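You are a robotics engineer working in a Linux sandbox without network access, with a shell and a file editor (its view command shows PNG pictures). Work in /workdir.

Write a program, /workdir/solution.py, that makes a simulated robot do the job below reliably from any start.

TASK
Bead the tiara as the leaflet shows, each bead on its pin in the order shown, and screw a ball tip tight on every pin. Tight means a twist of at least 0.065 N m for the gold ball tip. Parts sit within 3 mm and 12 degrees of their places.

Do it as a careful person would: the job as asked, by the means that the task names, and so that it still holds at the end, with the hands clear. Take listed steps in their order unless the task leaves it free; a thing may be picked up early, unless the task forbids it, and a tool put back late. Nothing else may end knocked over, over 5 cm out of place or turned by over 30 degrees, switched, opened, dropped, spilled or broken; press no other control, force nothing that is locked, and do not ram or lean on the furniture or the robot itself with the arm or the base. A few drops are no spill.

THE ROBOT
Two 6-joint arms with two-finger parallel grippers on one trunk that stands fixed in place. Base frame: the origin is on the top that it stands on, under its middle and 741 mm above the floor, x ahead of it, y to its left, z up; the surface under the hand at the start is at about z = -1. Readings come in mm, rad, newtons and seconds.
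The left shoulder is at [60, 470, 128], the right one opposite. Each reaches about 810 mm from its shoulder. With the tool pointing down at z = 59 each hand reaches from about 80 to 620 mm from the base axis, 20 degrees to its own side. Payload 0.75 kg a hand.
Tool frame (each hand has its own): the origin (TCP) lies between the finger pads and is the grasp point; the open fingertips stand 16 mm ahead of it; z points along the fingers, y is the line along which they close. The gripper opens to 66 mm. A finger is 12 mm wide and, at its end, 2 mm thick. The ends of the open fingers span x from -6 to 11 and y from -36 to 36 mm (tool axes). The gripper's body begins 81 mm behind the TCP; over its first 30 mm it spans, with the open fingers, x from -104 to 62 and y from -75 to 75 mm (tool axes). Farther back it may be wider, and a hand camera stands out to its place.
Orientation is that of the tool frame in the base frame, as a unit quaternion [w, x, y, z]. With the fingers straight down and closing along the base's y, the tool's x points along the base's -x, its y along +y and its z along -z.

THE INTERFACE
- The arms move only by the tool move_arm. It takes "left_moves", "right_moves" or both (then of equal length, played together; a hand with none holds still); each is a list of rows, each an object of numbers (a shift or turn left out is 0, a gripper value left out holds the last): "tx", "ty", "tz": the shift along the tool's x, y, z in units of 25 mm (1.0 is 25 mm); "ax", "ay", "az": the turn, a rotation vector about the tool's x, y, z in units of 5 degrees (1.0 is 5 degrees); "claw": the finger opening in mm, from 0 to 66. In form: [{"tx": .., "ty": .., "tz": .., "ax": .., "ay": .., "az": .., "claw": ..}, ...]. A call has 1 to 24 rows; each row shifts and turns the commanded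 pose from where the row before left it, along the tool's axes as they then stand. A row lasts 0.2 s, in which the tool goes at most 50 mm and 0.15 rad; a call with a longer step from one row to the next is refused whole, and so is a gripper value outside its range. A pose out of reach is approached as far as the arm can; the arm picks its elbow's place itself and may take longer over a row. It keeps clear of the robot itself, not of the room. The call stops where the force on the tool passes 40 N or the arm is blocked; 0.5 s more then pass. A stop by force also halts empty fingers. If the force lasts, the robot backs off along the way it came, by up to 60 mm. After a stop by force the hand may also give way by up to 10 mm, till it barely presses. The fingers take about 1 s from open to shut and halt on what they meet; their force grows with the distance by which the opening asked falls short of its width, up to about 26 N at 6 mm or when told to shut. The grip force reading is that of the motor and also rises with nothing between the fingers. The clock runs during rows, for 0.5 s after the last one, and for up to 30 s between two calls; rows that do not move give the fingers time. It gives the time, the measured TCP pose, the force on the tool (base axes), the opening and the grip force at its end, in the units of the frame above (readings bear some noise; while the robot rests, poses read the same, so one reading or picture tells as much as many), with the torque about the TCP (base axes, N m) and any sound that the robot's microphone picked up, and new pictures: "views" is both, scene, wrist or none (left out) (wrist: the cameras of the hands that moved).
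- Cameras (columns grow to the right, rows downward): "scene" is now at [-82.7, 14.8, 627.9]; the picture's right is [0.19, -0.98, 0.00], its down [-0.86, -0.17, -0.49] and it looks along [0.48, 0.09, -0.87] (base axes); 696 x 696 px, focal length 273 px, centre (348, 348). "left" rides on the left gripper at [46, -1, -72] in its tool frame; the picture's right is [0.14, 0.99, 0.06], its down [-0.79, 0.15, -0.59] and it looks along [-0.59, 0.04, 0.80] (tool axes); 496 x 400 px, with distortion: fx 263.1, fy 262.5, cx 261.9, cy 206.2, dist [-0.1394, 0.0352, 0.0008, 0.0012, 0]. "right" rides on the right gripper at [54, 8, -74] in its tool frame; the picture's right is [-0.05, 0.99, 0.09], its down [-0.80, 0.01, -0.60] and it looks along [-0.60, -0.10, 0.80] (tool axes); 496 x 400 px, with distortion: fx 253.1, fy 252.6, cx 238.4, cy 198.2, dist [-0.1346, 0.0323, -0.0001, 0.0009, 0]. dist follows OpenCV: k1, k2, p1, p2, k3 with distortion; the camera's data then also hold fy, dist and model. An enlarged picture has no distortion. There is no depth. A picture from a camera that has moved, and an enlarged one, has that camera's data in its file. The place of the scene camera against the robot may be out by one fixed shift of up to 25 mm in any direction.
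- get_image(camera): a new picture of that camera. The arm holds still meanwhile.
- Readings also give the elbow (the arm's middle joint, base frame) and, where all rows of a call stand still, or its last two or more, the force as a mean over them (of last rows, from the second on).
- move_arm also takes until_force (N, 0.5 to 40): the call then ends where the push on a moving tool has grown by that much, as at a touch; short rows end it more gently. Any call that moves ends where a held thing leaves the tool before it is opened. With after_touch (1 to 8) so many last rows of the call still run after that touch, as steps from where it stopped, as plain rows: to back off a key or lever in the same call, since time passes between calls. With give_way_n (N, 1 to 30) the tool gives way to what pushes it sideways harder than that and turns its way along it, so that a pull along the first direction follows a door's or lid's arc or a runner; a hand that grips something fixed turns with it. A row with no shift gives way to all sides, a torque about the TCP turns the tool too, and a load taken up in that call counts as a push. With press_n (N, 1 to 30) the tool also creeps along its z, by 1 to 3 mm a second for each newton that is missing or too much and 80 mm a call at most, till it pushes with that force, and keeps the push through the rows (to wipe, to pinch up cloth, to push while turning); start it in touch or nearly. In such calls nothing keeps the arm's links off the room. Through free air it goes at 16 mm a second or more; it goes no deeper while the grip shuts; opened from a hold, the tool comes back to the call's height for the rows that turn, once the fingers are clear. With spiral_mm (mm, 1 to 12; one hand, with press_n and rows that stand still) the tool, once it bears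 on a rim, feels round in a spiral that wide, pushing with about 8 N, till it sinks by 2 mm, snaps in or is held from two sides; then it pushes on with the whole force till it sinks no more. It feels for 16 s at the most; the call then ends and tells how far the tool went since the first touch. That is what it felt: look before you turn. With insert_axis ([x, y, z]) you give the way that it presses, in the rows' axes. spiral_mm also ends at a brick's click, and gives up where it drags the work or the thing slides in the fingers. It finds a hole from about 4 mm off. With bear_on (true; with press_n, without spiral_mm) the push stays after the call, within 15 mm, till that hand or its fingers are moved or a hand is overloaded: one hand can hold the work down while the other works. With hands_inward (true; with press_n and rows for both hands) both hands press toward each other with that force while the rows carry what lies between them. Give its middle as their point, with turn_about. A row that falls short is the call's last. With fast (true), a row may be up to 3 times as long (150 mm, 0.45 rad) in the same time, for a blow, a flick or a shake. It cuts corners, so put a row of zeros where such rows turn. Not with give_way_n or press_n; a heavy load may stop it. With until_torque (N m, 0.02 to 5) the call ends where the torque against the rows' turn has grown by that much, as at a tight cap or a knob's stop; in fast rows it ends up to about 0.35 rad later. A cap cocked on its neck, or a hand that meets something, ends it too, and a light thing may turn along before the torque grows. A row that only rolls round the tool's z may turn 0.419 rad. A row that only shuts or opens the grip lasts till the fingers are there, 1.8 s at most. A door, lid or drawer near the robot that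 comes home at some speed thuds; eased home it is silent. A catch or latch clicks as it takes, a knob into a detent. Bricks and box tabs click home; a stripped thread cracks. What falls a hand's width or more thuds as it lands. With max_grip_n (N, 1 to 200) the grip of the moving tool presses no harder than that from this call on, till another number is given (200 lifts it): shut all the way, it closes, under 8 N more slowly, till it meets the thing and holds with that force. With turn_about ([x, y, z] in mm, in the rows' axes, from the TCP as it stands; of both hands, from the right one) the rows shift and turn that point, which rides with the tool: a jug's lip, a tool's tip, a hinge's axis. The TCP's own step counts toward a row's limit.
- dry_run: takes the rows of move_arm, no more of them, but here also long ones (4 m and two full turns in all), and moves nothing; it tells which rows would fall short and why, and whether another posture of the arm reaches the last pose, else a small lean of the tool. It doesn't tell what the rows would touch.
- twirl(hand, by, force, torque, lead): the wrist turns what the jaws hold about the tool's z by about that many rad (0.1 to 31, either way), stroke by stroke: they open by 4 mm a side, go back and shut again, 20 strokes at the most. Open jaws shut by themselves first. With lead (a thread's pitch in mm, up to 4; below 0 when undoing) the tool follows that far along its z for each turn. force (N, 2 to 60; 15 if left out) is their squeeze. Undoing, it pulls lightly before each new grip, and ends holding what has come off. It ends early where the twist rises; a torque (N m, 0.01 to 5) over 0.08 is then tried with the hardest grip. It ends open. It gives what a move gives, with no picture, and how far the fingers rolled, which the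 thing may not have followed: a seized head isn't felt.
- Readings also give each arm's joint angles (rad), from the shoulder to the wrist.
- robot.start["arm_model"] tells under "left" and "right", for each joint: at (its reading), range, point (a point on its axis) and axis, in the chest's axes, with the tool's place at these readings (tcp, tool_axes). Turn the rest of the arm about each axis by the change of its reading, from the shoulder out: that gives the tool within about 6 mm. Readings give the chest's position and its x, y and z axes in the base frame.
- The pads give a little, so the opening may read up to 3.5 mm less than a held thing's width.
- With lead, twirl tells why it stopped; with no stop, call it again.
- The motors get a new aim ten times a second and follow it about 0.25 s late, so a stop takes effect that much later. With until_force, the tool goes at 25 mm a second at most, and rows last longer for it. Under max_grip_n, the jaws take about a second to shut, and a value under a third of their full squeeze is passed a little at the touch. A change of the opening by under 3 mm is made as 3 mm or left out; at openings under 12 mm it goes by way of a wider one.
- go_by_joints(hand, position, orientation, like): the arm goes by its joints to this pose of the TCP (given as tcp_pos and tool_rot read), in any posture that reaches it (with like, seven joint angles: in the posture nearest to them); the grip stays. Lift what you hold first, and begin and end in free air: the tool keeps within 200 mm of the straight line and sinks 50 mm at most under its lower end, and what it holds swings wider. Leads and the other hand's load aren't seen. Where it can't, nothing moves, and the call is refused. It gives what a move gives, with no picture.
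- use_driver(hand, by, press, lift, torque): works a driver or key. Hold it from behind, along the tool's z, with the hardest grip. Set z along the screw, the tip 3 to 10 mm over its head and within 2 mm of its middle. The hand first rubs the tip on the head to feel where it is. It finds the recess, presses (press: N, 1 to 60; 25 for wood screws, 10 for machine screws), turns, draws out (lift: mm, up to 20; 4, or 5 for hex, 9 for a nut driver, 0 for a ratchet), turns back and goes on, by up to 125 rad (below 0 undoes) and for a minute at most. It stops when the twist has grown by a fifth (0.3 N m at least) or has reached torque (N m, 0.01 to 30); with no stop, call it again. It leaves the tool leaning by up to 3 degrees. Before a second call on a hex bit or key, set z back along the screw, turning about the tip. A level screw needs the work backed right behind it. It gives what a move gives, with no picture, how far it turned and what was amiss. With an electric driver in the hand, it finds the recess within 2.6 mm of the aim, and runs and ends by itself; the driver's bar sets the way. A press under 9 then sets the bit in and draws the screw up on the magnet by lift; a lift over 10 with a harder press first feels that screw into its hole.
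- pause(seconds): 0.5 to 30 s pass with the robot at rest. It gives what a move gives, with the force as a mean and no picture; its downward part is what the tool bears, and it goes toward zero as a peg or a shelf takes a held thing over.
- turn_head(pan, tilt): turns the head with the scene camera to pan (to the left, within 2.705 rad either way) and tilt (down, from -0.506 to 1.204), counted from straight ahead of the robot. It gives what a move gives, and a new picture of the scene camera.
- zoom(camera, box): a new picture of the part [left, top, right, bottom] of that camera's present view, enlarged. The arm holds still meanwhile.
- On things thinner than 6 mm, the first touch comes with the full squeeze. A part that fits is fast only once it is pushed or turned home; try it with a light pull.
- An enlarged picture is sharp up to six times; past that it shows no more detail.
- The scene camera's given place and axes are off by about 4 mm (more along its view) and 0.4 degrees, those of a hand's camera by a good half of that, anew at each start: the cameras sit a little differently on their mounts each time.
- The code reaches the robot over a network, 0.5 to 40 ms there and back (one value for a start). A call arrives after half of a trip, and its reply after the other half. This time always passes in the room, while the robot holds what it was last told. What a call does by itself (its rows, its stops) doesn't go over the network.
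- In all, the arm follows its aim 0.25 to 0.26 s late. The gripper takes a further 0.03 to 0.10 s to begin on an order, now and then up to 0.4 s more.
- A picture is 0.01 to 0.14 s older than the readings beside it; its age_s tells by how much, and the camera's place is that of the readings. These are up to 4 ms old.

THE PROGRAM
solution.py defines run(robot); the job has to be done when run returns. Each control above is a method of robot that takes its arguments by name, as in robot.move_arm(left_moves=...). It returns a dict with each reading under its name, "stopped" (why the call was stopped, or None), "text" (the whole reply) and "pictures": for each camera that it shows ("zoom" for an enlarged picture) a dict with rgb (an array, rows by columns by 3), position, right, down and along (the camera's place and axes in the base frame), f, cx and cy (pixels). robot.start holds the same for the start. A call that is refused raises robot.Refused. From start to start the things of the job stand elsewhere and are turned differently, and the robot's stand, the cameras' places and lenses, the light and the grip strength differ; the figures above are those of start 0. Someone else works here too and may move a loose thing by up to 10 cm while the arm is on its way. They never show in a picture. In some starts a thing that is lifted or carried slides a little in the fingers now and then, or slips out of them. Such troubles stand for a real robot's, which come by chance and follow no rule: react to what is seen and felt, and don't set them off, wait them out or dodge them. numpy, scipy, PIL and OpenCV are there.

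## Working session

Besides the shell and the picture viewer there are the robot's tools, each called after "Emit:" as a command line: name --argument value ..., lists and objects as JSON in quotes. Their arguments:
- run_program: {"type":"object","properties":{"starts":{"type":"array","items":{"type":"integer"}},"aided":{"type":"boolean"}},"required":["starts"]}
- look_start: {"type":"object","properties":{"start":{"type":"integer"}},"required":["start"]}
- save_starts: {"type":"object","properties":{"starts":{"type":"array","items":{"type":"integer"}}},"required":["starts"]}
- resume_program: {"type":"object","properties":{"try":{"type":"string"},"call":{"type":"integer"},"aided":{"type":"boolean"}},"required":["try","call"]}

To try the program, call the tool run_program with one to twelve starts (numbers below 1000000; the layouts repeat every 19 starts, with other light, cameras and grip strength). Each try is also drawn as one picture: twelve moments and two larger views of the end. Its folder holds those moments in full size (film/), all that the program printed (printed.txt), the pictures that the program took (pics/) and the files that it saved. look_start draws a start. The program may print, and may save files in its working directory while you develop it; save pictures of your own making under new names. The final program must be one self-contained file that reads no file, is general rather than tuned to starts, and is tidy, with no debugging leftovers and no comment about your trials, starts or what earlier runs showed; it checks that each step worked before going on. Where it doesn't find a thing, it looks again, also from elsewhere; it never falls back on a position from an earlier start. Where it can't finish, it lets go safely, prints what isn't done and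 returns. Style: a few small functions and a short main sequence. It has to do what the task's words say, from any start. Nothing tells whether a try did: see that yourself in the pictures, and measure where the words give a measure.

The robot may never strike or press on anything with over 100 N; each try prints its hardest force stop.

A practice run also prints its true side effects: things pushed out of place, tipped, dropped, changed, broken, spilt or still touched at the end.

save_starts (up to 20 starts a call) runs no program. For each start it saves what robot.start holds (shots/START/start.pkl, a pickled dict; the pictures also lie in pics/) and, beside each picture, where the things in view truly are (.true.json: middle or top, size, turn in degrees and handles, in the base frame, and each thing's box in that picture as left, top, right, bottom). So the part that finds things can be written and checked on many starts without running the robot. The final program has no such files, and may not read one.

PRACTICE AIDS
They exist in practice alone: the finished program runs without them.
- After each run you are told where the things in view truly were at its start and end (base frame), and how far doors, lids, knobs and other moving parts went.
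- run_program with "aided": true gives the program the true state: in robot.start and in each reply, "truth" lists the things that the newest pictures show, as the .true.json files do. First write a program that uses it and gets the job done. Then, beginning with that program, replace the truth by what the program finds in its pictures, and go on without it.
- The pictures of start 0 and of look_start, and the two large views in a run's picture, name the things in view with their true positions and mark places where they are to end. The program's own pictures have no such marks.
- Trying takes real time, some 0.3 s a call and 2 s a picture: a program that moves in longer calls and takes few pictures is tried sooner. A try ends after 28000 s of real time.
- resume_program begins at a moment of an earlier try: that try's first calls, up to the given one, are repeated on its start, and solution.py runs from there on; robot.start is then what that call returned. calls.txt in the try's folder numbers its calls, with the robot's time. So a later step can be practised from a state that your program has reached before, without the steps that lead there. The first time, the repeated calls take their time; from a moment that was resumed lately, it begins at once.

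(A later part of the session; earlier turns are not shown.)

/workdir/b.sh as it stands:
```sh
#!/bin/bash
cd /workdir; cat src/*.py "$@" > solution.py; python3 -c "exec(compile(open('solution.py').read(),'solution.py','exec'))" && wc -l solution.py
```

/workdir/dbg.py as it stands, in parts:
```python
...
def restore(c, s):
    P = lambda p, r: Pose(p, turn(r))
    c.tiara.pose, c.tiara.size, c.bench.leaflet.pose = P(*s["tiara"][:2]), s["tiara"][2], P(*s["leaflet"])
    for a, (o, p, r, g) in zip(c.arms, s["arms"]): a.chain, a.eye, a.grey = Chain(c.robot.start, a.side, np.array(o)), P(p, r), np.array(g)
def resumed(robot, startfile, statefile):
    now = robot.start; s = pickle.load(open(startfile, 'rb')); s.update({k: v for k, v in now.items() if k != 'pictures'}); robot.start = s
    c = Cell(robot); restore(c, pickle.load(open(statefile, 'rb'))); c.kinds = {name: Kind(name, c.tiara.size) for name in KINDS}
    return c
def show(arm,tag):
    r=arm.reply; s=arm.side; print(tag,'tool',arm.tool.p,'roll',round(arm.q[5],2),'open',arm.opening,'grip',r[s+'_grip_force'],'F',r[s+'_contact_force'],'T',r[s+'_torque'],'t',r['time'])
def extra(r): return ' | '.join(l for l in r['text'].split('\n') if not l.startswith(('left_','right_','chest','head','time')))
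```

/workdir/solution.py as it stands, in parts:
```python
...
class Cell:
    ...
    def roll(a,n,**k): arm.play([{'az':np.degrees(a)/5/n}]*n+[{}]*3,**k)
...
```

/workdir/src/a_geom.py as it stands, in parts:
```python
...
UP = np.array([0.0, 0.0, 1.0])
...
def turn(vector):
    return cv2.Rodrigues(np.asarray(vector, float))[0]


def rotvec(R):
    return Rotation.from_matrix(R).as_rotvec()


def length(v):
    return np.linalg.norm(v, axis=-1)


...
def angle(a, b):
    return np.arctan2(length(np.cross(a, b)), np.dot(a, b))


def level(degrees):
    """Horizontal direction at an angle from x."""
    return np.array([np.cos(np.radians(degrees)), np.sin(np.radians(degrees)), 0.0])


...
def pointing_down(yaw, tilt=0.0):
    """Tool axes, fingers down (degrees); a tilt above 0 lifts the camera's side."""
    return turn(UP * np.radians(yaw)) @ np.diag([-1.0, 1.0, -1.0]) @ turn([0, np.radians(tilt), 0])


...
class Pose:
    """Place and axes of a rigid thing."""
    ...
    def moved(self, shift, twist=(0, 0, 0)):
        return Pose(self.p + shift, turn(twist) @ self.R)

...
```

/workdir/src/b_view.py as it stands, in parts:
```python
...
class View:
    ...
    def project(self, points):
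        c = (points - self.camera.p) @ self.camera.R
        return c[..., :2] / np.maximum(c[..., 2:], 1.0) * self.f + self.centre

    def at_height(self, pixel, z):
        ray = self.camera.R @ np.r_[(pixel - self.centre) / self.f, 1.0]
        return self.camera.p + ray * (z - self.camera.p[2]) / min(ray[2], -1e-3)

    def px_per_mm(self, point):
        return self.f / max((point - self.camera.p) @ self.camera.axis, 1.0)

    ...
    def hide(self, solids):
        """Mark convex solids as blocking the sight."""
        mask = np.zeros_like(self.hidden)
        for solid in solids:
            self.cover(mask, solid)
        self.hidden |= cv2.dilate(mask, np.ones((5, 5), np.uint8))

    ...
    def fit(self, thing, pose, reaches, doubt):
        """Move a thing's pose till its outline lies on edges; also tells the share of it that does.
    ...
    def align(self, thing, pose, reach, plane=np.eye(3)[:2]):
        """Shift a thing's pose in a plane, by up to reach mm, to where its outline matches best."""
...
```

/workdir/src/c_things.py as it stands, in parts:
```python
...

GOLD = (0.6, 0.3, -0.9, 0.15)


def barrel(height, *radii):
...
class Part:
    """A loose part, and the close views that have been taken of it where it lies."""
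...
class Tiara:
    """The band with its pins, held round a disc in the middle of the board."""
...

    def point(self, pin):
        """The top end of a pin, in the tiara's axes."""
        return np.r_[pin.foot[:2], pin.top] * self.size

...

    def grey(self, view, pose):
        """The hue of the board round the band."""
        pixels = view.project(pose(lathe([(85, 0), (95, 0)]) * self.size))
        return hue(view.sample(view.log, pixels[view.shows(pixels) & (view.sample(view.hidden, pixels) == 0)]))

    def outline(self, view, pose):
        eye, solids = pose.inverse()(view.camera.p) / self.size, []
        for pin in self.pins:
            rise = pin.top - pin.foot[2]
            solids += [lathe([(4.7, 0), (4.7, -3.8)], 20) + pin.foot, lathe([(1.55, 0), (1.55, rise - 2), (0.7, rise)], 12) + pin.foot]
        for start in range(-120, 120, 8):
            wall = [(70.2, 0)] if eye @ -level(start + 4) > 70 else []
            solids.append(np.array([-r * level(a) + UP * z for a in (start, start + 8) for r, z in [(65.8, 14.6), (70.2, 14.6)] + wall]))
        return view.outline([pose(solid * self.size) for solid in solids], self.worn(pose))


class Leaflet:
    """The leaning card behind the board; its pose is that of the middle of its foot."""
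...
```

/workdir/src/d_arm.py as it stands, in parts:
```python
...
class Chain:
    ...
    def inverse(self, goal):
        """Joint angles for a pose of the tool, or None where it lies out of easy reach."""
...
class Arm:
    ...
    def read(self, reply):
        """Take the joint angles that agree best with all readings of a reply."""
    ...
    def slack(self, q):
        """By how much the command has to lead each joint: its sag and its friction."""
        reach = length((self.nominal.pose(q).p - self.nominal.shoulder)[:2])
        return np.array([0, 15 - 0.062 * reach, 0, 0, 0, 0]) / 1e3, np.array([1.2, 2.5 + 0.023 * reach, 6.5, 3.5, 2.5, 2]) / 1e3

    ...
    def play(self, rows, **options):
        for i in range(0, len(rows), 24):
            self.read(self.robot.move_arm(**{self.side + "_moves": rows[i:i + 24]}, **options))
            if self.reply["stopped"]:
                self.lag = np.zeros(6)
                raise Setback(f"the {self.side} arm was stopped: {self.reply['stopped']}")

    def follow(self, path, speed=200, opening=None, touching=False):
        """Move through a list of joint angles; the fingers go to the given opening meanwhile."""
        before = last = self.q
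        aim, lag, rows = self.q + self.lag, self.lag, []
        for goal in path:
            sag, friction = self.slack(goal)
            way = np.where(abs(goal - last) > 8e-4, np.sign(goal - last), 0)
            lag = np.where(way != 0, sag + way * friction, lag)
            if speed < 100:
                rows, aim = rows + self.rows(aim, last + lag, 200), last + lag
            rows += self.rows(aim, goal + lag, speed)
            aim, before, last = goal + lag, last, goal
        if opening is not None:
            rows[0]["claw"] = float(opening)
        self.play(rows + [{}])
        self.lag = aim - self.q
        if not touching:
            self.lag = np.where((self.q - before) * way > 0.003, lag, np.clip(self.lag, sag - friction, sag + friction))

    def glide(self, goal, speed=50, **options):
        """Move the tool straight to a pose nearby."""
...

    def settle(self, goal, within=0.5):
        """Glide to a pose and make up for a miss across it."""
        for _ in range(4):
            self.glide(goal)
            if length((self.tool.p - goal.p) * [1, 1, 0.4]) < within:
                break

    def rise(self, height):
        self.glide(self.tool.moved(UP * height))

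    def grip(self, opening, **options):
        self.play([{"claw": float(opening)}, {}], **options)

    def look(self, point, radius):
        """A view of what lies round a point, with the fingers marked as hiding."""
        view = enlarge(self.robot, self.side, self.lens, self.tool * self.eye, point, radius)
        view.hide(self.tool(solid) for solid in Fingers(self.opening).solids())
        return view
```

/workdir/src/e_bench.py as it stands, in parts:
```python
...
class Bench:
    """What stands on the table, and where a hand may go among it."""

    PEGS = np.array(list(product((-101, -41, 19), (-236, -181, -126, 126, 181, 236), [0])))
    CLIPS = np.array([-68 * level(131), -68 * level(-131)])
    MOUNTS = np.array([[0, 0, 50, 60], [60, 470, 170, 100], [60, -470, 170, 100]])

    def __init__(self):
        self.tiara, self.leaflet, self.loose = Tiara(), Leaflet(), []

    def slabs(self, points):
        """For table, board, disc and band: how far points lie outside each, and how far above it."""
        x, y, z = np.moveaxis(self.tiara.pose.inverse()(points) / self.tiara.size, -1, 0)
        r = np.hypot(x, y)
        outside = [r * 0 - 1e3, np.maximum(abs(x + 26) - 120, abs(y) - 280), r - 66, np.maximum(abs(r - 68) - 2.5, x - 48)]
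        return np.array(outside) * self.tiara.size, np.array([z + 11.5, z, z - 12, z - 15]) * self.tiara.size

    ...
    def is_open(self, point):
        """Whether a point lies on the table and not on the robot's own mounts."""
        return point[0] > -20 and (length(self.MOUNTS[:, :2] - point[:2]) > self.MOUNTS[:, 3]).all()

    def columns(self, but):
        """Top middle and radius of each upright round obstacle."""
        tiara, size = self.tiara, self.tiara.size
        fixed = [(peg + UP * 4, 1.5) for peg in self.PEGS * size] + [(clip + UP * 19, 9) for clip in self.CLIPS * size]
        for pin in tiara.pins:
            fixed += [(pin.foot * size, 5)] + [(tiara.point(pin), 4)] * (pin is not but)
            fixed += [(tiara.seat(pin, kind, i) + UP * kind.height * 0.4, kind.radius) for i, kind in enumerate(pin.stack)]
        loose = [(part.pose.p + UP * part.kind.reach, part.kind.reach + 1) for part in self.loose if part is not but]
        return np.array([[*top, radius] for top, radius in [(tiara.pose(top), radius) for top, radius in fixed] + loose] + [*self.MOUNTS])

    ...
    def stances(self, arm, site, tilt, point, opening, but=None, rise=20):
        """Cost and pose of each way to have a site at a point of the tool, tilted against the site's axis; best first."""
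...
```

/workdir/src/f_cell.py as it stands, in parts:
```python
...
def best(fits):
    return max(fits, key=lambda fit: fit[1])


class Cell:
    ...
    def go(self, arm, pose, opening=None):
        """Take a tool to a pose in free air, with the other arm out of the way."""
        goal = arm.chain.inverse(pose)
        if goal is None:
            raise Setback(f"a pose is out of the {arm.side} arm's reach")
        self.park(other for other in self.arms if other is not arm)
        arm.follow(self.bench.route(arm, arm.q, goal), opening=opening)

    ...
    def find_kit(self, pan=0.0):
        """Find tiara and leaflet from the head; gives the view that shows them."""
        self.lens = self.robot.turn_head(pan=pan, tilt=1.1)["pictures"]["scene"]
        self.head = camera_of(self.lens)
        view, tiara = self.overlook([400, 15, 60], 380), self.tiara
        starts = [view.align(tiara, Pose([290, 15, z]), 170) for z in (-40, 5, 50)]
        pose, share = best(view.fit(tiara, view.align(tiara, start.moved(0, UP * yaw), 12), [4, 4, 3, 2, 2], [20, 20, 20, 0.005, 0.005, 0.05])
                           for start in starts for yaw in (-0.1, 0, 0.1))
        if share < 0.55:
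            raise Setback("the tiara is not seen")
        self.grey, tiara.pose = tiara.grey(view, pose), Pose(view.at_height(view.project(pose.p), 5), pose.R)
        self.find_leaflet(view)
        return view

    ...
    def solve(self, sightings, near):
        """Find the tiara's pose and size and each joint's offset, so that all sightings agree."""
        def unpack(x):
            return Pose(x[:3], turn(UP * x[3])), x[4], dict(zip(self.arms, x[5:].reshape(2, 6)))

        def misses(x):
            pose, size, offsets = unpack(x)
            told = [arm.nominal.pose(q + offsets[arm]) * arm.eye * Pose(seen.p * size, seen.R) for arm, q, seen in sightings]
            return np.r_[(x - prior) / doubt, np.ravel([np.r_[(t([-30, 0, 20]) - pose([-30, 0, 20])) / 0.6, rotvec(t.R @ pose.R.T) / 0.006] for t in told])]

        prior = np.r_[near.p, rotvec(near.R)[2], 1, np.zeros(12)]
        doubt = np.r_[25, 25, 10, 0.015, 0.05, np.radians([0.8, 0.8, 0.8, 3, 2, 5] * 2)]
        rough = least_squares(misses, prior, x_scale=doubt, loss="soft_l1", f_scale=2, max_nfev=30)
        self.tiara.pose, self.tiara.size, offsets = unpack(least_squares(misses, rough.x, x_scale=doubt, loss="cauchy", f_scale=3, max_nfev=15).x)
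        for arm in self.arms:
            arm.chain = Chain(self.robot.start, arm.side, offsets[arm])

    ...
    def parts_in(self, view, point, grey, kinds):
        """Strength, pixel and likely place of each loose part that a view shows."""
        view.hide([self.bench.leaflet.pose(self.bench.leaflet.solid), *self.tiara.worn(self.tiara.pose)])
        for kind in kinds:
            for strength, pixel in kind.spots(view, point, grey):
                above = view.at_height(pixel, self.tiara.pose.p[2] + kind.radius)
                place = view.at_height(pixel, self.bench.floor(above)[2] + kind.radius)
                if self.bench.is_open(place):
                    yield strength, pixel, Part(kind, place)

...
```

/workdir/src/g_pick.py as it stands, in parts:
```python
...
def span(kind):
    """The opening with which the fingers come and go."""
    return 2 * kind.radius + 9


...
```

```bash
cd /workdir; cat runs/020_start2/printed.txt
```

```text
start tool [225.19  57.43  67.45] roll -1.63 open 12.8 grip 15.2 F [0.6, 0.7, 8.7] T [0.15, 0.02, -0.01] t 80.0
[([227.0, 55.0, 58.0], -96.0, 0), ([230.0, -10.0, 57.0], -96.0, 0)]
 turn z 66.8 [224.61  56.86] roll -3.023 w 12.8 F [1.1, 0.1, 3.5] T [0.04, 0.05, 0.09] left hand out of reach, approached as far as the arm can: row 5 (row 5: joint 6 at its end (1 is at the shoulder); short by 1.0 mm and 0.052 rad) | left joints allow a turn about the tool's z of: [0.0, -6.109]
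 turn z 66.7 [224.43  56.85] roll -3.023 w 12.8 F [1.3, 0.0, 3.4] T [-0.01, 0.05, 0.11] left hand out of reach, approached as far as the arm can: row 1 (row 1: joint 6 at its end (1 is at the shoulder); short by 1.0 mm and 0.297 rad) | left joints allow a turn about the tool's z of: [0.0, -6.109]
0 [([227.0, 55.0, 58.0], -178.0, 0), ([230.0, -9.0, 57.0], -96.0, 0)]
 back z 62.5 [221.17  57.29] roll -0.065 w 21.8 F [0.7, -0.5, 0.9] T [0.09, 0.07, -0.01] left joints allow a turn about the tool's z of: [2.967, -2.967]
 shut z 62.5 [221.24  57.65] roll -0.064 w 12.7 F [-0.6, -0.1, 1.4] T [0.09, 0.08, 0.02] left joints allow a turn about the tool's z of: [2.967, -2.967]
 turn z 62.5 [222.33  56.78] roll -1.557 w 12.4 F [1.2, -2.3, 0.0] T [0.01, -0.03, 0.03] left joints allow a turn about the tool's z of: [1.396, -4.538]
 turn z 62.5 [222.97  55.49] roll -3.023 w 12.4 F [0.7, -2.4, 0.2] T [-0.17, -0.09, 0.08] left joints allow a turn about the tool's z of: [0.0, -6.109]
1 [([225.0, 55.0, 58.0], 4.0, 0), ([229.0, -10.0, 57.0], -95.0, 0)]
 back z 62.3 [221.78  57.86] roll -0.065 w 22.4 F [0.2, 0.3, 0.5] T [0.08, -0.01, -0.06] left joints allow a turn about the tool's z of: [2.967, -2.967]
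 shut z 62.2 [221.93  57.94] roll -0.065 w 12.9 F [-0.8, 0.5, -0.1] T [-0.12, -0.08, 0.0] left joints allow a turn about the tool's z of: [2.967, -2.967]
 turn z 62.2 [222.44  57.14] roll -1.56 w 12.9 F [1.2, -2.9, 0.5] T [0.02, -0.08, 0.02] left joints allow a turn about the tool's z of: [1.396, -4.538]
 turn z 62.2 [222.45  57.37] roll -3.022 w 12.5 F [0.2, 1.6, 0.3] T [-0.13, -0.04, 0.1] left joints allow a turn about the tool's z of: [0.0, -6.109]
2 [([226.0, 55.0, 58.0], -176.0, 0), ([229.0, -10.0, 57.0], -95.0, 0)]
 back z 62.2 [221.93  57.66] roll -0.061 w 22.6 F [-1.2, 0.6, 0.7] T [0.05, 0.02, -0.01] left joints allow a turn about the tool's z of: [2.967, -2.967]
 shut z 61.7 [221.67  57.68] roll -0.059 w 13.0 F [0.5, -0.1, 0.8] T [0.13, 0.11, 0.02] left joints allow a turn about the tool's z of: [2.967, -2.967]
 turn z 61.4 [222.01  57.05] roll -1.552 w 13.0 F [0.8, -3.4, -1.5] T [0.03, -0.06, 0.02] left joints allow a turn about the tool's z of: [1.396, -4.538]
 turn z 61.7 [222.16  56.96] roll -3.023 w 12.7 F [0.8, -0.5, 0.3] T [-0.05, -0.07, 0.08] left joints allow a turn about the tool's z of: [0.0, -6.109]
3 [([225.0, 55.0, 58.0], 7.0, 0), ([229.0, -9.0, 57.0], -95.0, 0)]
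 back z 61.9 [221.29  57.98] roll -0.059 w 22.6 F [-0.4, -0.3, 0.7] T [-0.02, -0.01, 0.0] left joints allow a turn about the tool's z of: [2.967, -2.967]
 shut z 61.9 [221.27  57.86] roll -0.059 w 13.1 F [-0.4, -0.2, 2.4] T [0.1, 0.08, 0.02] left joints allow a turn about the tool's z of: [2.967, -2.967]
 turn z 61.8 [221.62  56.91] roll -1.557 w 13.1 F [0.3, 0.0, 0.4] T [-0.06, -0.05, 0.0] left joints allow a turn about the tool's z of: [1.396, -4.538]
 turn z 62.2 [222.09  56.52] roll -3.023 w 13.1 F [-0.5, -0.2, -0.1] T [-0.12, -0.11, 0.06] left joints allow a turn about the tool's z of: [0.0, -6.109]
4 [([225.0, 55.0, 57.0], -163.0, 0), ([229.0, -10.0, 57.0], -95.0, 0)]
 back z 62.2 [221.21  57.61] roll -0.066 w 22.1 F [0.0, 0.9, -0.1] T [-0.01, 0.0, 0.02] left joints allow a turn about the tool's z of: [2.967, -2.967]
 shut z 62.2 [221.32  57.36] roll -0.058 w 13.2 F [-0.5, 0.0, 0.9] T [0.11, 0.06, 0.01] left joints allow a turn about the tool's z of: [2.967, -2.967]
 turn z 62.3 [221.46  56.85] roll -1.553 w 13.1 F [1.1, -1.1, 0.2] T [0.08, 0.03, 0.03] left joints allow a turn about the tool's z of: [1.396, -4.538]
 turn z 62.2 [222.76  57.54] roll -3.023 w 13.0 F [0.2, -1.8, 0.2] T [0.04, 0.04, 0.06] left joints allow a turn about the tool's z of: [0.0, -6.109]
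5 [([226.0, 55.0, 57.0], 77.0, 0), ([228.0, -9.0, 57.0], -96.0, 0)]
 back z 61.8 [221.73  58.48] roll -0.065 w 22.0 F [-1.7, 3.5, -0.7] T [-0.09, -0.05, -0.02] left joints allow a turn about the tool's z of: [2.967, -2.967]
 shut z 61.7 [221.58  58.42] roll -0.061 w 12.5 F [-0.4, 1.0, 0.0] T [0.04, 0.0, -0.03] left joints allow a turn about the tool's z of: [2.967, -2.967]
Traceback (most recent call last):
  File "solution.py", line 934, in run
    roll(1.5,5); rd(' turn')
    ~~~~^^^^^^^
  File "solution.py", line 930, in roll
    def roll(a,n,**k): arm.play([{'az':np.degrees(a)/5/n}]*n+[{}]*3,**k)
                       ~~~~~~~~^^^^^^^^^^^^^^^^^^^^^^^^^^^^^^^^^^^^^^^^^
  File "solution.py", line 516, in play
    raise Setback(f"the {self.side} arm was stopped: {self.reply['stopped']}")
<run_path>.Setback: the left arm was stopped: stopped in row 8 (left hand): the held thing left the tool; the commanded pose is now the measured one
```

```bash
cd /workdir; python3 - <<'E'
s=open('/workdir/src/d_arm.py').read()
a=s.index('    def settle(self'); b=s.index('    def rise(self')
s=s[:a]+s[b:]
s=s.replace('''        if not touching:
            self.lag = np.where((self.q - before) * way > 0.003, lag, np.clip(self.lag, sag - friction, sag + friction))''','''        if not touching:
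            likely = np.where((self.q - before) * way > 0.003, lag, np.clip(self.lag, sag - friction, sag + friction))
            self.lag += (likely - self.lag) * (0.5 if speed < 100 else 0.9)''')
s=s.replace('''    def grip(self, opening''','''    def roll(self, by, about, **options):
        """Turn the hand about a line along the tool's z through a point; tells whether the twist stopped it."""
        count, aim = 1 + int(abs(by) / 0.25), self.q + self.lag
        spin = turn(UP * by / count)
        row = dict(zip(("tx", "ty", "tz", "az"), [*((about - spin @ about) / 25).tolist(), float(np.degrees(by / count) / 5)]))
        self.read(self.robot.move_arm(**{self.side + "_moves": [row] * count + [{}]}, **options))
        self.lag[5] = -np.sign(by) * self.slack(self.q)[1][5]
        return self.reply["stopped"]

    def grip(self, opening''')
open('/workdir/src/d_arm.py','w').write(s)
s=open('/workdir/src/e_bench.py').read()
s=s.replace('''        self.tiara, self.leaflet, self.loose = Tiara(), Leaflet(), []
''','''        self.tiara, self.leaflet, self.loose = Tiara(), Leaflet(), []
        self.board = self.tiara.pose
''').replace("np.moveaxis(self.tiara.pose.inverse()(points)","np.moveaxis(self.board.inverse()(points)")
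s=s.replace('''        fixed = [(peg + UP * 4, 1.5) for peg in self.PEGS * size] + [(clip + UP * 19, 9) for clip in self.CLIPS * size]
        for pin in tiara.pins:
            fixed += [(pin.foot * size, 5)] + [(tiara.point(pin), 4)] * (pin is not but)
            fixed += [(tiara.seat(pin, kind, i) + UP * kind.height * 0.4, kind.radius) for i, kind in enumerate(pin.stack)]
        loose = [(part.pose.p + UP * part.kind.reach, part.kind.reach + 1) for part in self.loose if part is not but]
        return np.array([[*top, radius] for top, radius in [(tiara.pose(top), radius) for top, radius in fixed] + loose] + [*self.MOUNTS])''','''        found = [[*top, 1.5] for top in self.board(self.PEGS * size)] + [[*top, 9] for top in self.board(self.CLIPS * size)]
        found += [[*part.pose.p + UP * part.kind.reach, part.kind.reach + 1] for part in self.loose if part is not but]
        for pin in tiara.pins:
            found += [[*tiara.pose(pin.foot * size), 5]] + [[*tiara.end(pin), 4]] * (pin is not but)
            found += [[*tiara.seat(pin, i) + UP * kind.height * 0.4, kind.radius] for i, kind in enumerate(pin.stack) if pin is not but]
        return np.vstack([found, self.MOUNTS])''')
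s=s.replace("236), [0])))","236), [4])))").replace("-68 * level(-131)])","-68 * level(-131)]) + UP * 19")
s=s.replace('''        """Whether a point lies on the table and not on the robot's own mounts."""
        return point[0] > -20 and (length(self.MOUNTS[:, :2] - point[:2]) > self.MOUNTS[:, 3]).all()''','''        """Whether a loose part can lie at a point: not on the robot's own mounts, nor in the band."""
        in_band = self.slabs(point)[0][3] < 4
        return point[0] > -20 and not in_band and (length(self.MOUNTS[:, :2] - point[:2]) > self.MOUNTS[:, 3]).all()''')
open('/workdir/src/e_bench.py','w').write(s)
s=open('/workdir/src/c_things.py').read()
a=s.index('    def point(self, pin)'); b=s.index('    def grey(self')
s=s[:a]+'''    def end(self, pin):
        return self.pose(np.r_[pin.foot[:2], pin.top] * self.size)

    def seat(self, pin, place, kind=None):
        """Where the middle of the part at a place up a pin belongs."""
        kind = kind or pin.stack[place]
        if kind.is_bead:
            return self.pose(pin.foot * self.size) + UP * (sum(below.height for below in pin.stack[:place]) + kind.height / 2)
        return self.end(pin) + UP * (kind.height / 2 - THREAD_START * self.size)

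    def worn(self):
        """Solids a little larger than the parts on the pins."""
        return [kind.solid * 1.1 + self.seat(pin, i) for pin in self.pins for i, kind in enumerate(pin.stack)]

'''+s[b:]
s=s.replace("self.worn(pose))","[(pose * self.pose.inverse())(solid) for solid in self.worn()])")
s=s.replace("GOLD = (0.6, 0.3, -0.9, 0.15)\n","GOLD = (0.6, 0.3, -0.9, 0.15)\nTHREAD_START = 2.8  # how far a pin's end goes into a ball tip before the thread takes\n")
open('/workdir/src/c_things.py','w').write(s)
s=open('/workdir/src/f_cell.py').read()
s=s.replace("*self.tiara.worn(self.tiara.pose)]","*self.tiara.worn()]")
s=s.replace('''Pose(view.at_height(view.project(pose.p), 5), pose.R)
''','''Pose(view.at_height(view.project(pose.p), 5), pose.R)
        self.bench.board = tiara.pose
''').replace('''        for arm in self.arms:
            arm.chain = Chain''','''        self.bench.board = self.tiara.pose
        for arm in self.arms:
            arm.chain = Chain''')
open('/workdir/src/f_cell.py','w').write(s)
s=open('/workdir/dbg.py').read()
s=s.replace('''    for a, (o, p, r, g) in''','''    c.bench.board = c.tiara.pose
    for a, (o, p, r, g) in''')
open('/workdir/dbg.py','w').write(s)
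E
cat > src/h_mount.py <<'E'


# ---------------------------------------------------------------- threading and screwing

SCREW_GRIP = np.array([1.0, 0, 8.5])


def follow_tiara(cell, view):
    """Bring the tiara's pose up to date by a close view; tells how well it fits."""
    tiara, scale = cell.tiara, view.px_per_mm(cell.tiara.pose.p + UP * 30)
    now = Pose([*tiara.pose.p[:2], cell.bench.board.p[2]], turn(UP * rotvec(tiara.pose.R)[2]))
    pose, share = best(view.fit(tiara, start, scale * np.array([2, 1.5, 1, 0.7, 0.6]), [3, 3, 0.4, 0.002, 0.002, 0.03])
                       for start in (now, view.align(tiara, now, 8)))
    if share > 0.4:
        tiara.pose = pose
    return share


def follow_held(arm, view):
    """Bring the pose of the held part in the fingers up to date; tells how well it fits."""
    kind, tool = arm.held.kind, arm.tool
    now, sway = tool * arm.held.pose, 0.1 if kind.is_bead else 0.03
    reaches = view.px_per_mm(now.p) * np.array([1.5, 1, 0.7, 0.5, 0.4])
    pose, share = best(view.fit(kind, start, reaches, [1, 0.7, 1.5, sway / 3, sway, 0.001])
                       for start in (now, view.align(kind, now, 5, np.array([tool.axis, tool.R[:, 1] * 0.2]))))
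    if share > 0.4:
        arm.held.pose = tool.inverse() * pose
    view.hide([(tool * arm.held.pose)(kind.solid * 1.05)])
    return share


def holding_at(arm, point):
    """The tool pose nearest the present one that has the held part upright at a point."""
    tool, held = arm.tool, arm.held.pose
    R = turn(np.cross(tool.R @ held.axis, UP)) @ tool.R
    return Pose(point - R @ held.p, R)


def sweep(cell, arm, pin, kind):
    """The longest clear screwing stroke round a pin: the hand's axes at its start, and its angle."""
    ways = cell.bench.stances(arm, Pose(cell.tiara.seat(pin, len(pin.stack), kind)), 0, SCREW_GRIP + UP * -1, span(kind), pin)
    ways = sorted(((arm.chain.inverse(pose)[5], cost, pose) for cost, pose in ways), key=lambda way: -way[0])
    strokes = [(min(first[0] - last[0], 2.6) - 0.05 * max(cost for _, cost, _ in ways[i:j + 1]) - 0.01 * (j - i), first[2].R, first[0] - last[0])
               for i, first in enumerate(ways) for j, last in enumerate(ways) if j > i and first[0] - last[0] < (j - i + 0.5) * np.radians(15)]
    return max(strokes, key=lambda stroke: stroke[0], default=(0, None, 0.0))[1:]
E
cat > x4.py <<'E'
def tr(robot,names=('gold ball tip','tiara band'),near=(228,54)):
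    r=robot.zoom(camera='left',box=[150,100,400,300]); return tt(r)
def tt(r,near=(228,54)): return [(t['centre'],t['yaw']) for t in r['truth'] if t['name']=='tiara band' or ('tip' in t['name'] and length(np.subtract(t['centre'][:2],near))<20)]
def run(robot):
    c=resumed(robot,'/workdir/runs/016_start2/start.pkl','/workdir/pics/state2.pkl'); arm=c.arms[0]; T=c.tiara; pin=T.pins[0]; K=c.kinds['ball tip']
    z=robot.zoom; last={}
    def zz(**k): last['r']=z(**k); return last['r']
    robot.zoom=zz
    T.pins[1].stack.append(c.kinds['red bead']); arm.held=Part(K,[-.7,0,9.3]); arm.held.pose.R=pointing_down(0).T
    sag,fr=arm.slack(arm.q); arm.lag=sag+fr*[0,1,0,0,0,0]
    R,arc=sweep(c,arm,pin,K); print('arc',arc)
    c.go(arm,Pose(T.end(pin)+UP*(K.height/2+16)-R@arm.held.pose.p,R)); show(arm,'hover')
    v=arm.look(T.end(pin)+UP*6,45); e0=T.end(pin); print(follow_held(arm,v),arm.held.pose.p,arm.held.pose.axis,follow_tiara(c,v),T.end(pin)-e0)
    for h in (8,3,-1,-6):
        g=holding_at(arm,T.end(pin)+UP*(K.height/2+h)); arm.glide(g,touching=h<0); print(h,arm.tool.p-g.p,arm.reply['left_contact_force'])
    v=arm.look(T.end(pin)+UP*3,45); print(follow_held(arm,v),arm.held.pose.p,follow_tiara(c,v),arm.tool(arm.held.pose.p)-T.seat(pin,0,K),tt(last['r']))
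    def rd(tag): r=arm.reply; print(tag,arm.tool.p,'roll',round(arm.q[5],2),'w',arm.opening,'F',r['left_contact_force'],'T',r['left_torque'][2],extra(r).split('left joints allow')[0])
    about=arm.held.pose.p; total=0; arm.held=None
    for i in range(9):
        q0=arm.q[5]; st=arm.roll(arc,about,until_torque=.08); total+=q0-arm.q[5]; rd(f' turn {np.degrees(total):.0f} {st}')
        if st or i>5: print('   ',[robot.pause(seconds=.5)['left_torque'][2] for _ in range(5)]); 
        if st: arm.lag*=0
        arm.grip(span(K)); 
        seat=T.seat(pin,0,K)-UP*min(total/2/np.pi*.5,1.3); g=Pose(seat-R@SCREW_GRIP,R); arm.follow([arm.chain.inverse(g)]); e=arm.tool.p-g.p
        v=arm.look(seat,20); p,sh=v.fit(K,Pose(seat),v.px_per_mm(seat)*np.array([2,1.5,1,.7,.5,.4]),[3,3,.1,.01,.01,.01]); print(i,'miss',e,'tip',p.p-seat,round(sh,2),'in tool',arm.tool.inverse()(p.p),tt(last['r']))
        T.pose=T.pose.moved((p.p-seat)*[1,1,0]); about=arm.tool.inverse()(p.p)
        arm.play([{'claw':0.}],max_grip_n=200); rd(' shut')
    arm.grip(25); arm.look(seat,20)
    robot.turn_head(pan=2.5,tilt=-.5)
E
./b.sh dbg.py x4.py
```

```text
1009 solution.py
```

Emit:
resume_program --try "runs/017_start2" --call 48 --aided true

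```text
start 2: the program ran to its end; ended at 183 s after 75 calls; force stops 0; side effects: none; picture: runs/021_start2/film.png
truly, at the start (base frame, mm): large purple bead middle [62.0, -97.0, 9.0], turned -174.0 degrees; white bead middle [27.0, 117.0, 6.0], turned -127.0 degrees; red bead middle [72.0, -165.0, 8.0], turned 4.0 degrees; long blue bead middle [147.0, -4.0, 18.0], turned -27.0 degrees; red bead middle [247.0, 85.0, 19.0], turned 115.0 degrees; white bead middle [349.0, 230.0, 17.0], turned 153.0 degrees; red bead middle [159.0, -296.0, 8.0], turned 158.0 degrees; white bead middle [266.0, 314.0, 6.0], turned 136.0 degrees; long blue bead middle [353.0, 148.0, 18.0], turned 43.0 degrees; long blue bead middle [218.0, -156.0, 18.0], turned 1.0 degrees; gold ball tip middle [185.0, -111.0, 18.0], turned 33.0 degrees; gold ball tip middle [89.0, 23.0, 7.0], turned -13.0 degrees; gold ball tip middle [298.0, 171.0, 18.0], turned 84.0 degrees; gold ball tip middle [341.0, -107.0, 6.0], turned 97.0 degrees; gold ball tip middle [195.0, 254.0, 18.0], turned -68.0 degrees; tiara band middle [230.0, -10.0, 57.0], turned -96.0 degrees
truly, at the end (base frame, mm): red bead middle [197.0, 35.0, 38.0], turned -75.0 degrees; white bead middle [349.0, 229.0, 17.0], turned 153.0 degrees; white bead middle [266.0, 314.0, 6.0], turned 136.0 degrees; long blue bead middle [356.0, 149.0, 18.0], turned 43.0 degrees; long blue bead middle [221.0, -156.0, 18.0], turned 1.0 degrees; gold ball tip middle [186.0, -112.0, 18.0], turned 32.0 degrees; gold ball tip middle [231.0, 54.0, 56.0], turned -153.0 degrees; gold ball tip middle [341.0, -107.0, 6.0], turned 97.0 degrees; gold ball tip middle [196.0, 253.0, 18.0], turned -68.0 degrees; tiara band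 middle [230.0, -10.0, 57.0], turned -99.0 degrees; tiara bead board middle [221.0, -10.0, 12.0], turned -96.0 degrees; yellow bead middle [181.0, -244.0, 17.0], turned -96.0 degrees; tiara leaflet middle [501.0, -75.0, 132.0], turned -97.0 degrees
.0], -36.0), ([230.0, -9.0, 57.0], -98.0)]
 shut [230.64  54.61  66.02] roll 0.72 w 13.0 F [-0.8, 3.2, -0.4] T -0.05 
 turn 597 None [222.44  55.53  65.43] roll -1.87 w 13.0 F [-3.1, 7.8, 6.2] T 0.09 
3 miss [-0.91  1.78  2.08] tip [ 0.47 -1.13  0.  ] 0.64 in tool [-1.65 -1.74 10.6 ] [([230.0, 53.0, 57.0], 173.0), ([230.0, -11.0, 57.0], -98.0)]
 shut [227.    58.32  67.63] roll 0.71 w 12.7 F [1.9, -5.7, 0.1] T -0.05 
 turn 745 None [228.79  56.48  71.53] roll -1.89 w 12.7 F [-2.3, 3.8, -1.9] T 0.01 
4 miss [ 3.85 -3.74 -5.02] tip [0.19 0.26 0.  ] 0.71 in tool [6.19 1.6  3.45] [([231.0, 54.0, 57.0], 23.0), ([231.0, -11.0, 57.0], -98.0)]
 shut [233.29  51.84  60.04] roll 0.72 w 12.5 F [-0.3, 1.7, 1.9] T -0.02 
 turn 888 stopped in row 12 (left hand): the torque grew by the amount asked; the commanded pose is now the measured one [218.28  55.52  59.65] roll -1.76 w 12.0 F [0.2, -0.3, 3.8] T -0.02 
    [-0.01, 0.0, -0.01, 0.01, -0.01]
5 miss [-1.19 -0.26  0.1 ] tip [-1.05  0.51 -0.  ] 0.67 in tool [1.24 0.78 8.6 ] [([230.0, 54.0, 57.0], -111.0), ([231.0, -10.0, 57.0], -98.0)]
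 shut [227.93  55.48  66.12] roll 0.72 w 12.9 F [-0.9, 3.6, -0.2] T 0.03 
 turn 944 stopped in row 5 (left hand): the torque grew by the amount asked; the commanded pose is now the measured one [227.09  54.82  66.21] roll -0.27 w 12.7 F [-0.1, -0.6, 0.8] T -0.07 
    [-0.04, -0.02, -0.05, -0.07, -0.03]
6 miss [ 0.55  0.2  -0.22] tip [ 0.21 -0.13  0.  ] 0.65 in tool [ 1.16 -0.48  8.27] [([230.0, 54.0, 56.0], -152.0), ([230.0, -10.0, 57.0], -98.0)]
 shut [228.36  56.32  64.57] roll 0.72 w 12.8 F [1.9, -3.2, 3.4] T 0.0 
 turn 955 stopped in row 3 (left hand): the torque grew by the amount asked; the commanded pose is now the measured one [227.39  56.01  64.27] roll 0.53 w 12.4 F [0.0, -1.4, -0.5] T -0.01 
    [-0.02, 0.02, 0.01, -0.01, 0.02]
7 miss [-0.69 -0.53  0.33] tip [ 0.06 -0.05  0.  ] 0.66 in tool [0.58 0.83 8.83] [([230.0, 54.0, 56.0], -152.0), ([231.0, -10.0, 57.0], -98.0)]
 shut [227.86  55.51  65.32] roll 0.71 w 12.8 F [-0.4, 1.7, 0.1] T -0.05 
 turn 966 stopped in row 3 (left hand): the torque grew by the amount asked; the commanded pose is now the measured one [227.64  55.13  65.3 ] roll 0.52 w 12.7 F [0.0, -1.5, 0.6] T -0.04 
    [-0.07, -0.06, -0.05, -0.06, -0.06]
8 miss [0.99 0.64 0.37] tip [-0.64 -0.39  0.  ] 0.65 in tool [ 1.92 -1.74  8.86] [([229.0, 54.0, 56.0], -151.0), ([231.0, -11.0, 57.0], -97.0)]
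 shut [229.23  56.38  65.43] roll 0.73 w 12.8 F [0.1, 0.5, 0.1] T 0.02
```

```bash
cd /workdir; cat runs/021_start2/printed.txt
```

```text
arc 2.613781931935722
hover tool [224.44  55.37  85.72] roll 0.72 open 12.9 grip 15.2 F [2.7, -4.4, -1.4] T [0.11, 0.05, 0.02] t 78.8
0.7719313965449155 [-0.59  0.11 12.79] [-0. -0. -1.] 0.5302659853980788 [ 1.05 -0.17 -0.  ]
8 [ 0.62 -1.68  0.44] [0.6, -0.8, 1.5]
3 [ 0.29 -1.29  0.7 ] [0.4, -0.7, 1.5]
-1 [-0.09 -0.71  1.75] [0.5, -1.0, 2.3]
-6 [ 0.05 -0.45  3.74] [-0.9, 1.4, 9.5]
0.5868430520762747 [-0.38  0.16 13.06] 0.5696167168659306 [0.23 0.4  0.28] [([227.0, 54.0, 58.0], 37.0), ([230.0, -11.0, 57.0], -96.0)]
 turn 150 None [224.22  56.18  69.62] roll -1.89 w 12.8 F [-0.9, 2.8, 7.5] T 0.01 
0 miss [2.6  0.41 3.67] tip [0.06 0.23 0.  ] 0.65 in tool [ 3.18 -1.53 12.14] [([227.0, 54.0, 58.0], -112.0), ([230.0, -11.0, 57.0], -96.0)]
 shut [228.56  55.42  69.83] roll 0.73 w 13.0 F [-0.6, 3.6, -0.5] T -0.03 
 turn 298 None [222.95  55.9   69.24] roll -1.86 w 13.0 F [-1.4, 6.1, 8.4] T 0.06 
1 miss [-3.79  1.79 -4.15] tip [ 2.13  0.43 -0.  ] 0.68 in tool [-4.86  1.8   4.29] [([229.0, 54.0, 58.0], 100.0), ([230.0, -10.0, 57.0], -98.0)]
 shut [223.09  58.24  61.84] roll 0.73 w 11.9 F [0.7, -0.9, 0.4] T 0.0 
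 turn 448 None [230.28  58.96  64.22] roll -1.9 w 11.7 F [-0.7, 0.6, -2.6] T 0.01 
2 miss [ 2.23 -0.99  0.05] tip [0.32 0.69 0.  ] 0.69 in tool [3.53 0.49 8.54] [([230.0, 55.0, 58.0], -36.0), ([230.0, -9.0, 57.0], -98.0)]
 shut [230.64  54.61  66.02] roll 0.72 w 13.0 F [-0.8, 3.2, -0.4] T -0.05 
 turn 597 None [222.44  55.53  65.43] roll -1.87 w 13.0 F [-3.1, 7.8, 6.2] T 0.09 
3 miss [-0.91  1.78  2.08] tip [ 0.47 -1.13  0.  ] 0.64 in tool [-1.65 -1.74 10.6 ] [([230.0, 53.0, 57.0], 173.0), ([230.0, -11.0, 57.0], -98.0)]
 shut [227.    58.32  67.63] roll 0.71 w 12.7 F [1.9, -5.7, 0.1] T -0.05 
 turn 745 None [228.79  56.48  71.53] roll -1.89 w 12.7 F [-2.3, 3.8, -1.9] T 0.01 
4 miss [ 3.85 -3.74 -5.02] tip [0.19 0.26 0.  ] 0.71 in tool [6.19 1.6  3.45] [([231.0, 54.0, 57.0], 23.0), ([231.0, -11.0, 57.0], -98.0)]
 shut [233.29  51.84  60.04] roll 0.72 w 12.5 F [-0.3, 1.7, 1.9] T -0.02 
 turn 888 stopped in row 12 (left hand): the torque grew by the amount asked; the commanded pose is now the measured one [218.28  55.52  59.65] roll -1.76 w 12.0 F [0.2, -0.3, 3.8] T -0.02 
    [-0.01, 0.0, -0.01, 0.01, -0.01]
5 miss [-1.19 -0.26  0.1 ] tip [-1.05  0.51 -0.  ] 0.67 in tool [1.24 0.78 8.6 ] [([230.0, 54.0, 57.0], -111.0), ([231.0, -10.0, 57.0], -98.0)]
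 shut [227.93  55.48  66.12] roll 0.72 w 12.9 F [-0.9, 3.6, -0.2] T 0.03 
 turn 944 stopped in row 5 (left hand): the torque grew by the amount asked; the commanded pose is now the measured one [227.09  54.82  66.21] roll -0.27 w 12.7 F [-0.1, -0.6, 0.8] T -0.07 
    [-0.04, -0.02, -0.05, -0.07, -0.03]
6 miss [ 0.55  0.2  -0.22] tip [ 0.21 -0.13  0.  ] 0.65 in tool [ 1.16 -0.48  8.27] [([230.0, 54.0, 56.0], -152.0), ([230.0, -10.0, 57.0], -98.0)]
 shut [228.36  56.32  64.57] roll 0.72 w 12.8 F [1.9, -3.2, 3.4] T 0.0 
 turn 955 stopped in row 3 (left hand): the torque grew by the amount asked; the commanded pose is now the measured one [227.39  56.01  64.27] roll 0.53 w 12.4 F [0.0, -1.4, -0.5] T -0.01 
    [-0.02, 0.02, 0.01, -0.01, 0.02]
7 miss [-0.69 -0.53  0.33] tip [ 0.06 -0.05  0.  ] 0.66 in tool [0.58 0.83 8.83] [([230.0, 54.0, 56.0], -152.0), ([231.0, -10.0, 57.0], -98.0)]
 shut [227.86  55.51  65.32] roll 0.71 w 12.8 F [-0.4, 1.7, 0.1] T -0.05 
 turn 966 stopped in row 3 (left hand): the torque grew by the amount asked; the commanded pose is now the measured one [227.64  55.13  65.3 ] roll 0.52 w 12.7 F [0.0, -1.5, 0.6] T -0.04 
    [-0.07, -0.06, -0.05, -0.06, -0.06]
8 miss [0.99 0.64 0.37] tip [-0.64 -0.39  0.  ] 0.65 in tool [ 1.92 -1.74  8.86] [([229.0, 54.0, 56.0], -151.0), ([231.0, -11.0, 57.0], -97.0)]
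 shut [229.23  56.38  65.43] roll 0.73 w 12.8 F [0.1, 0.5, 0.1] T 0.02 
```

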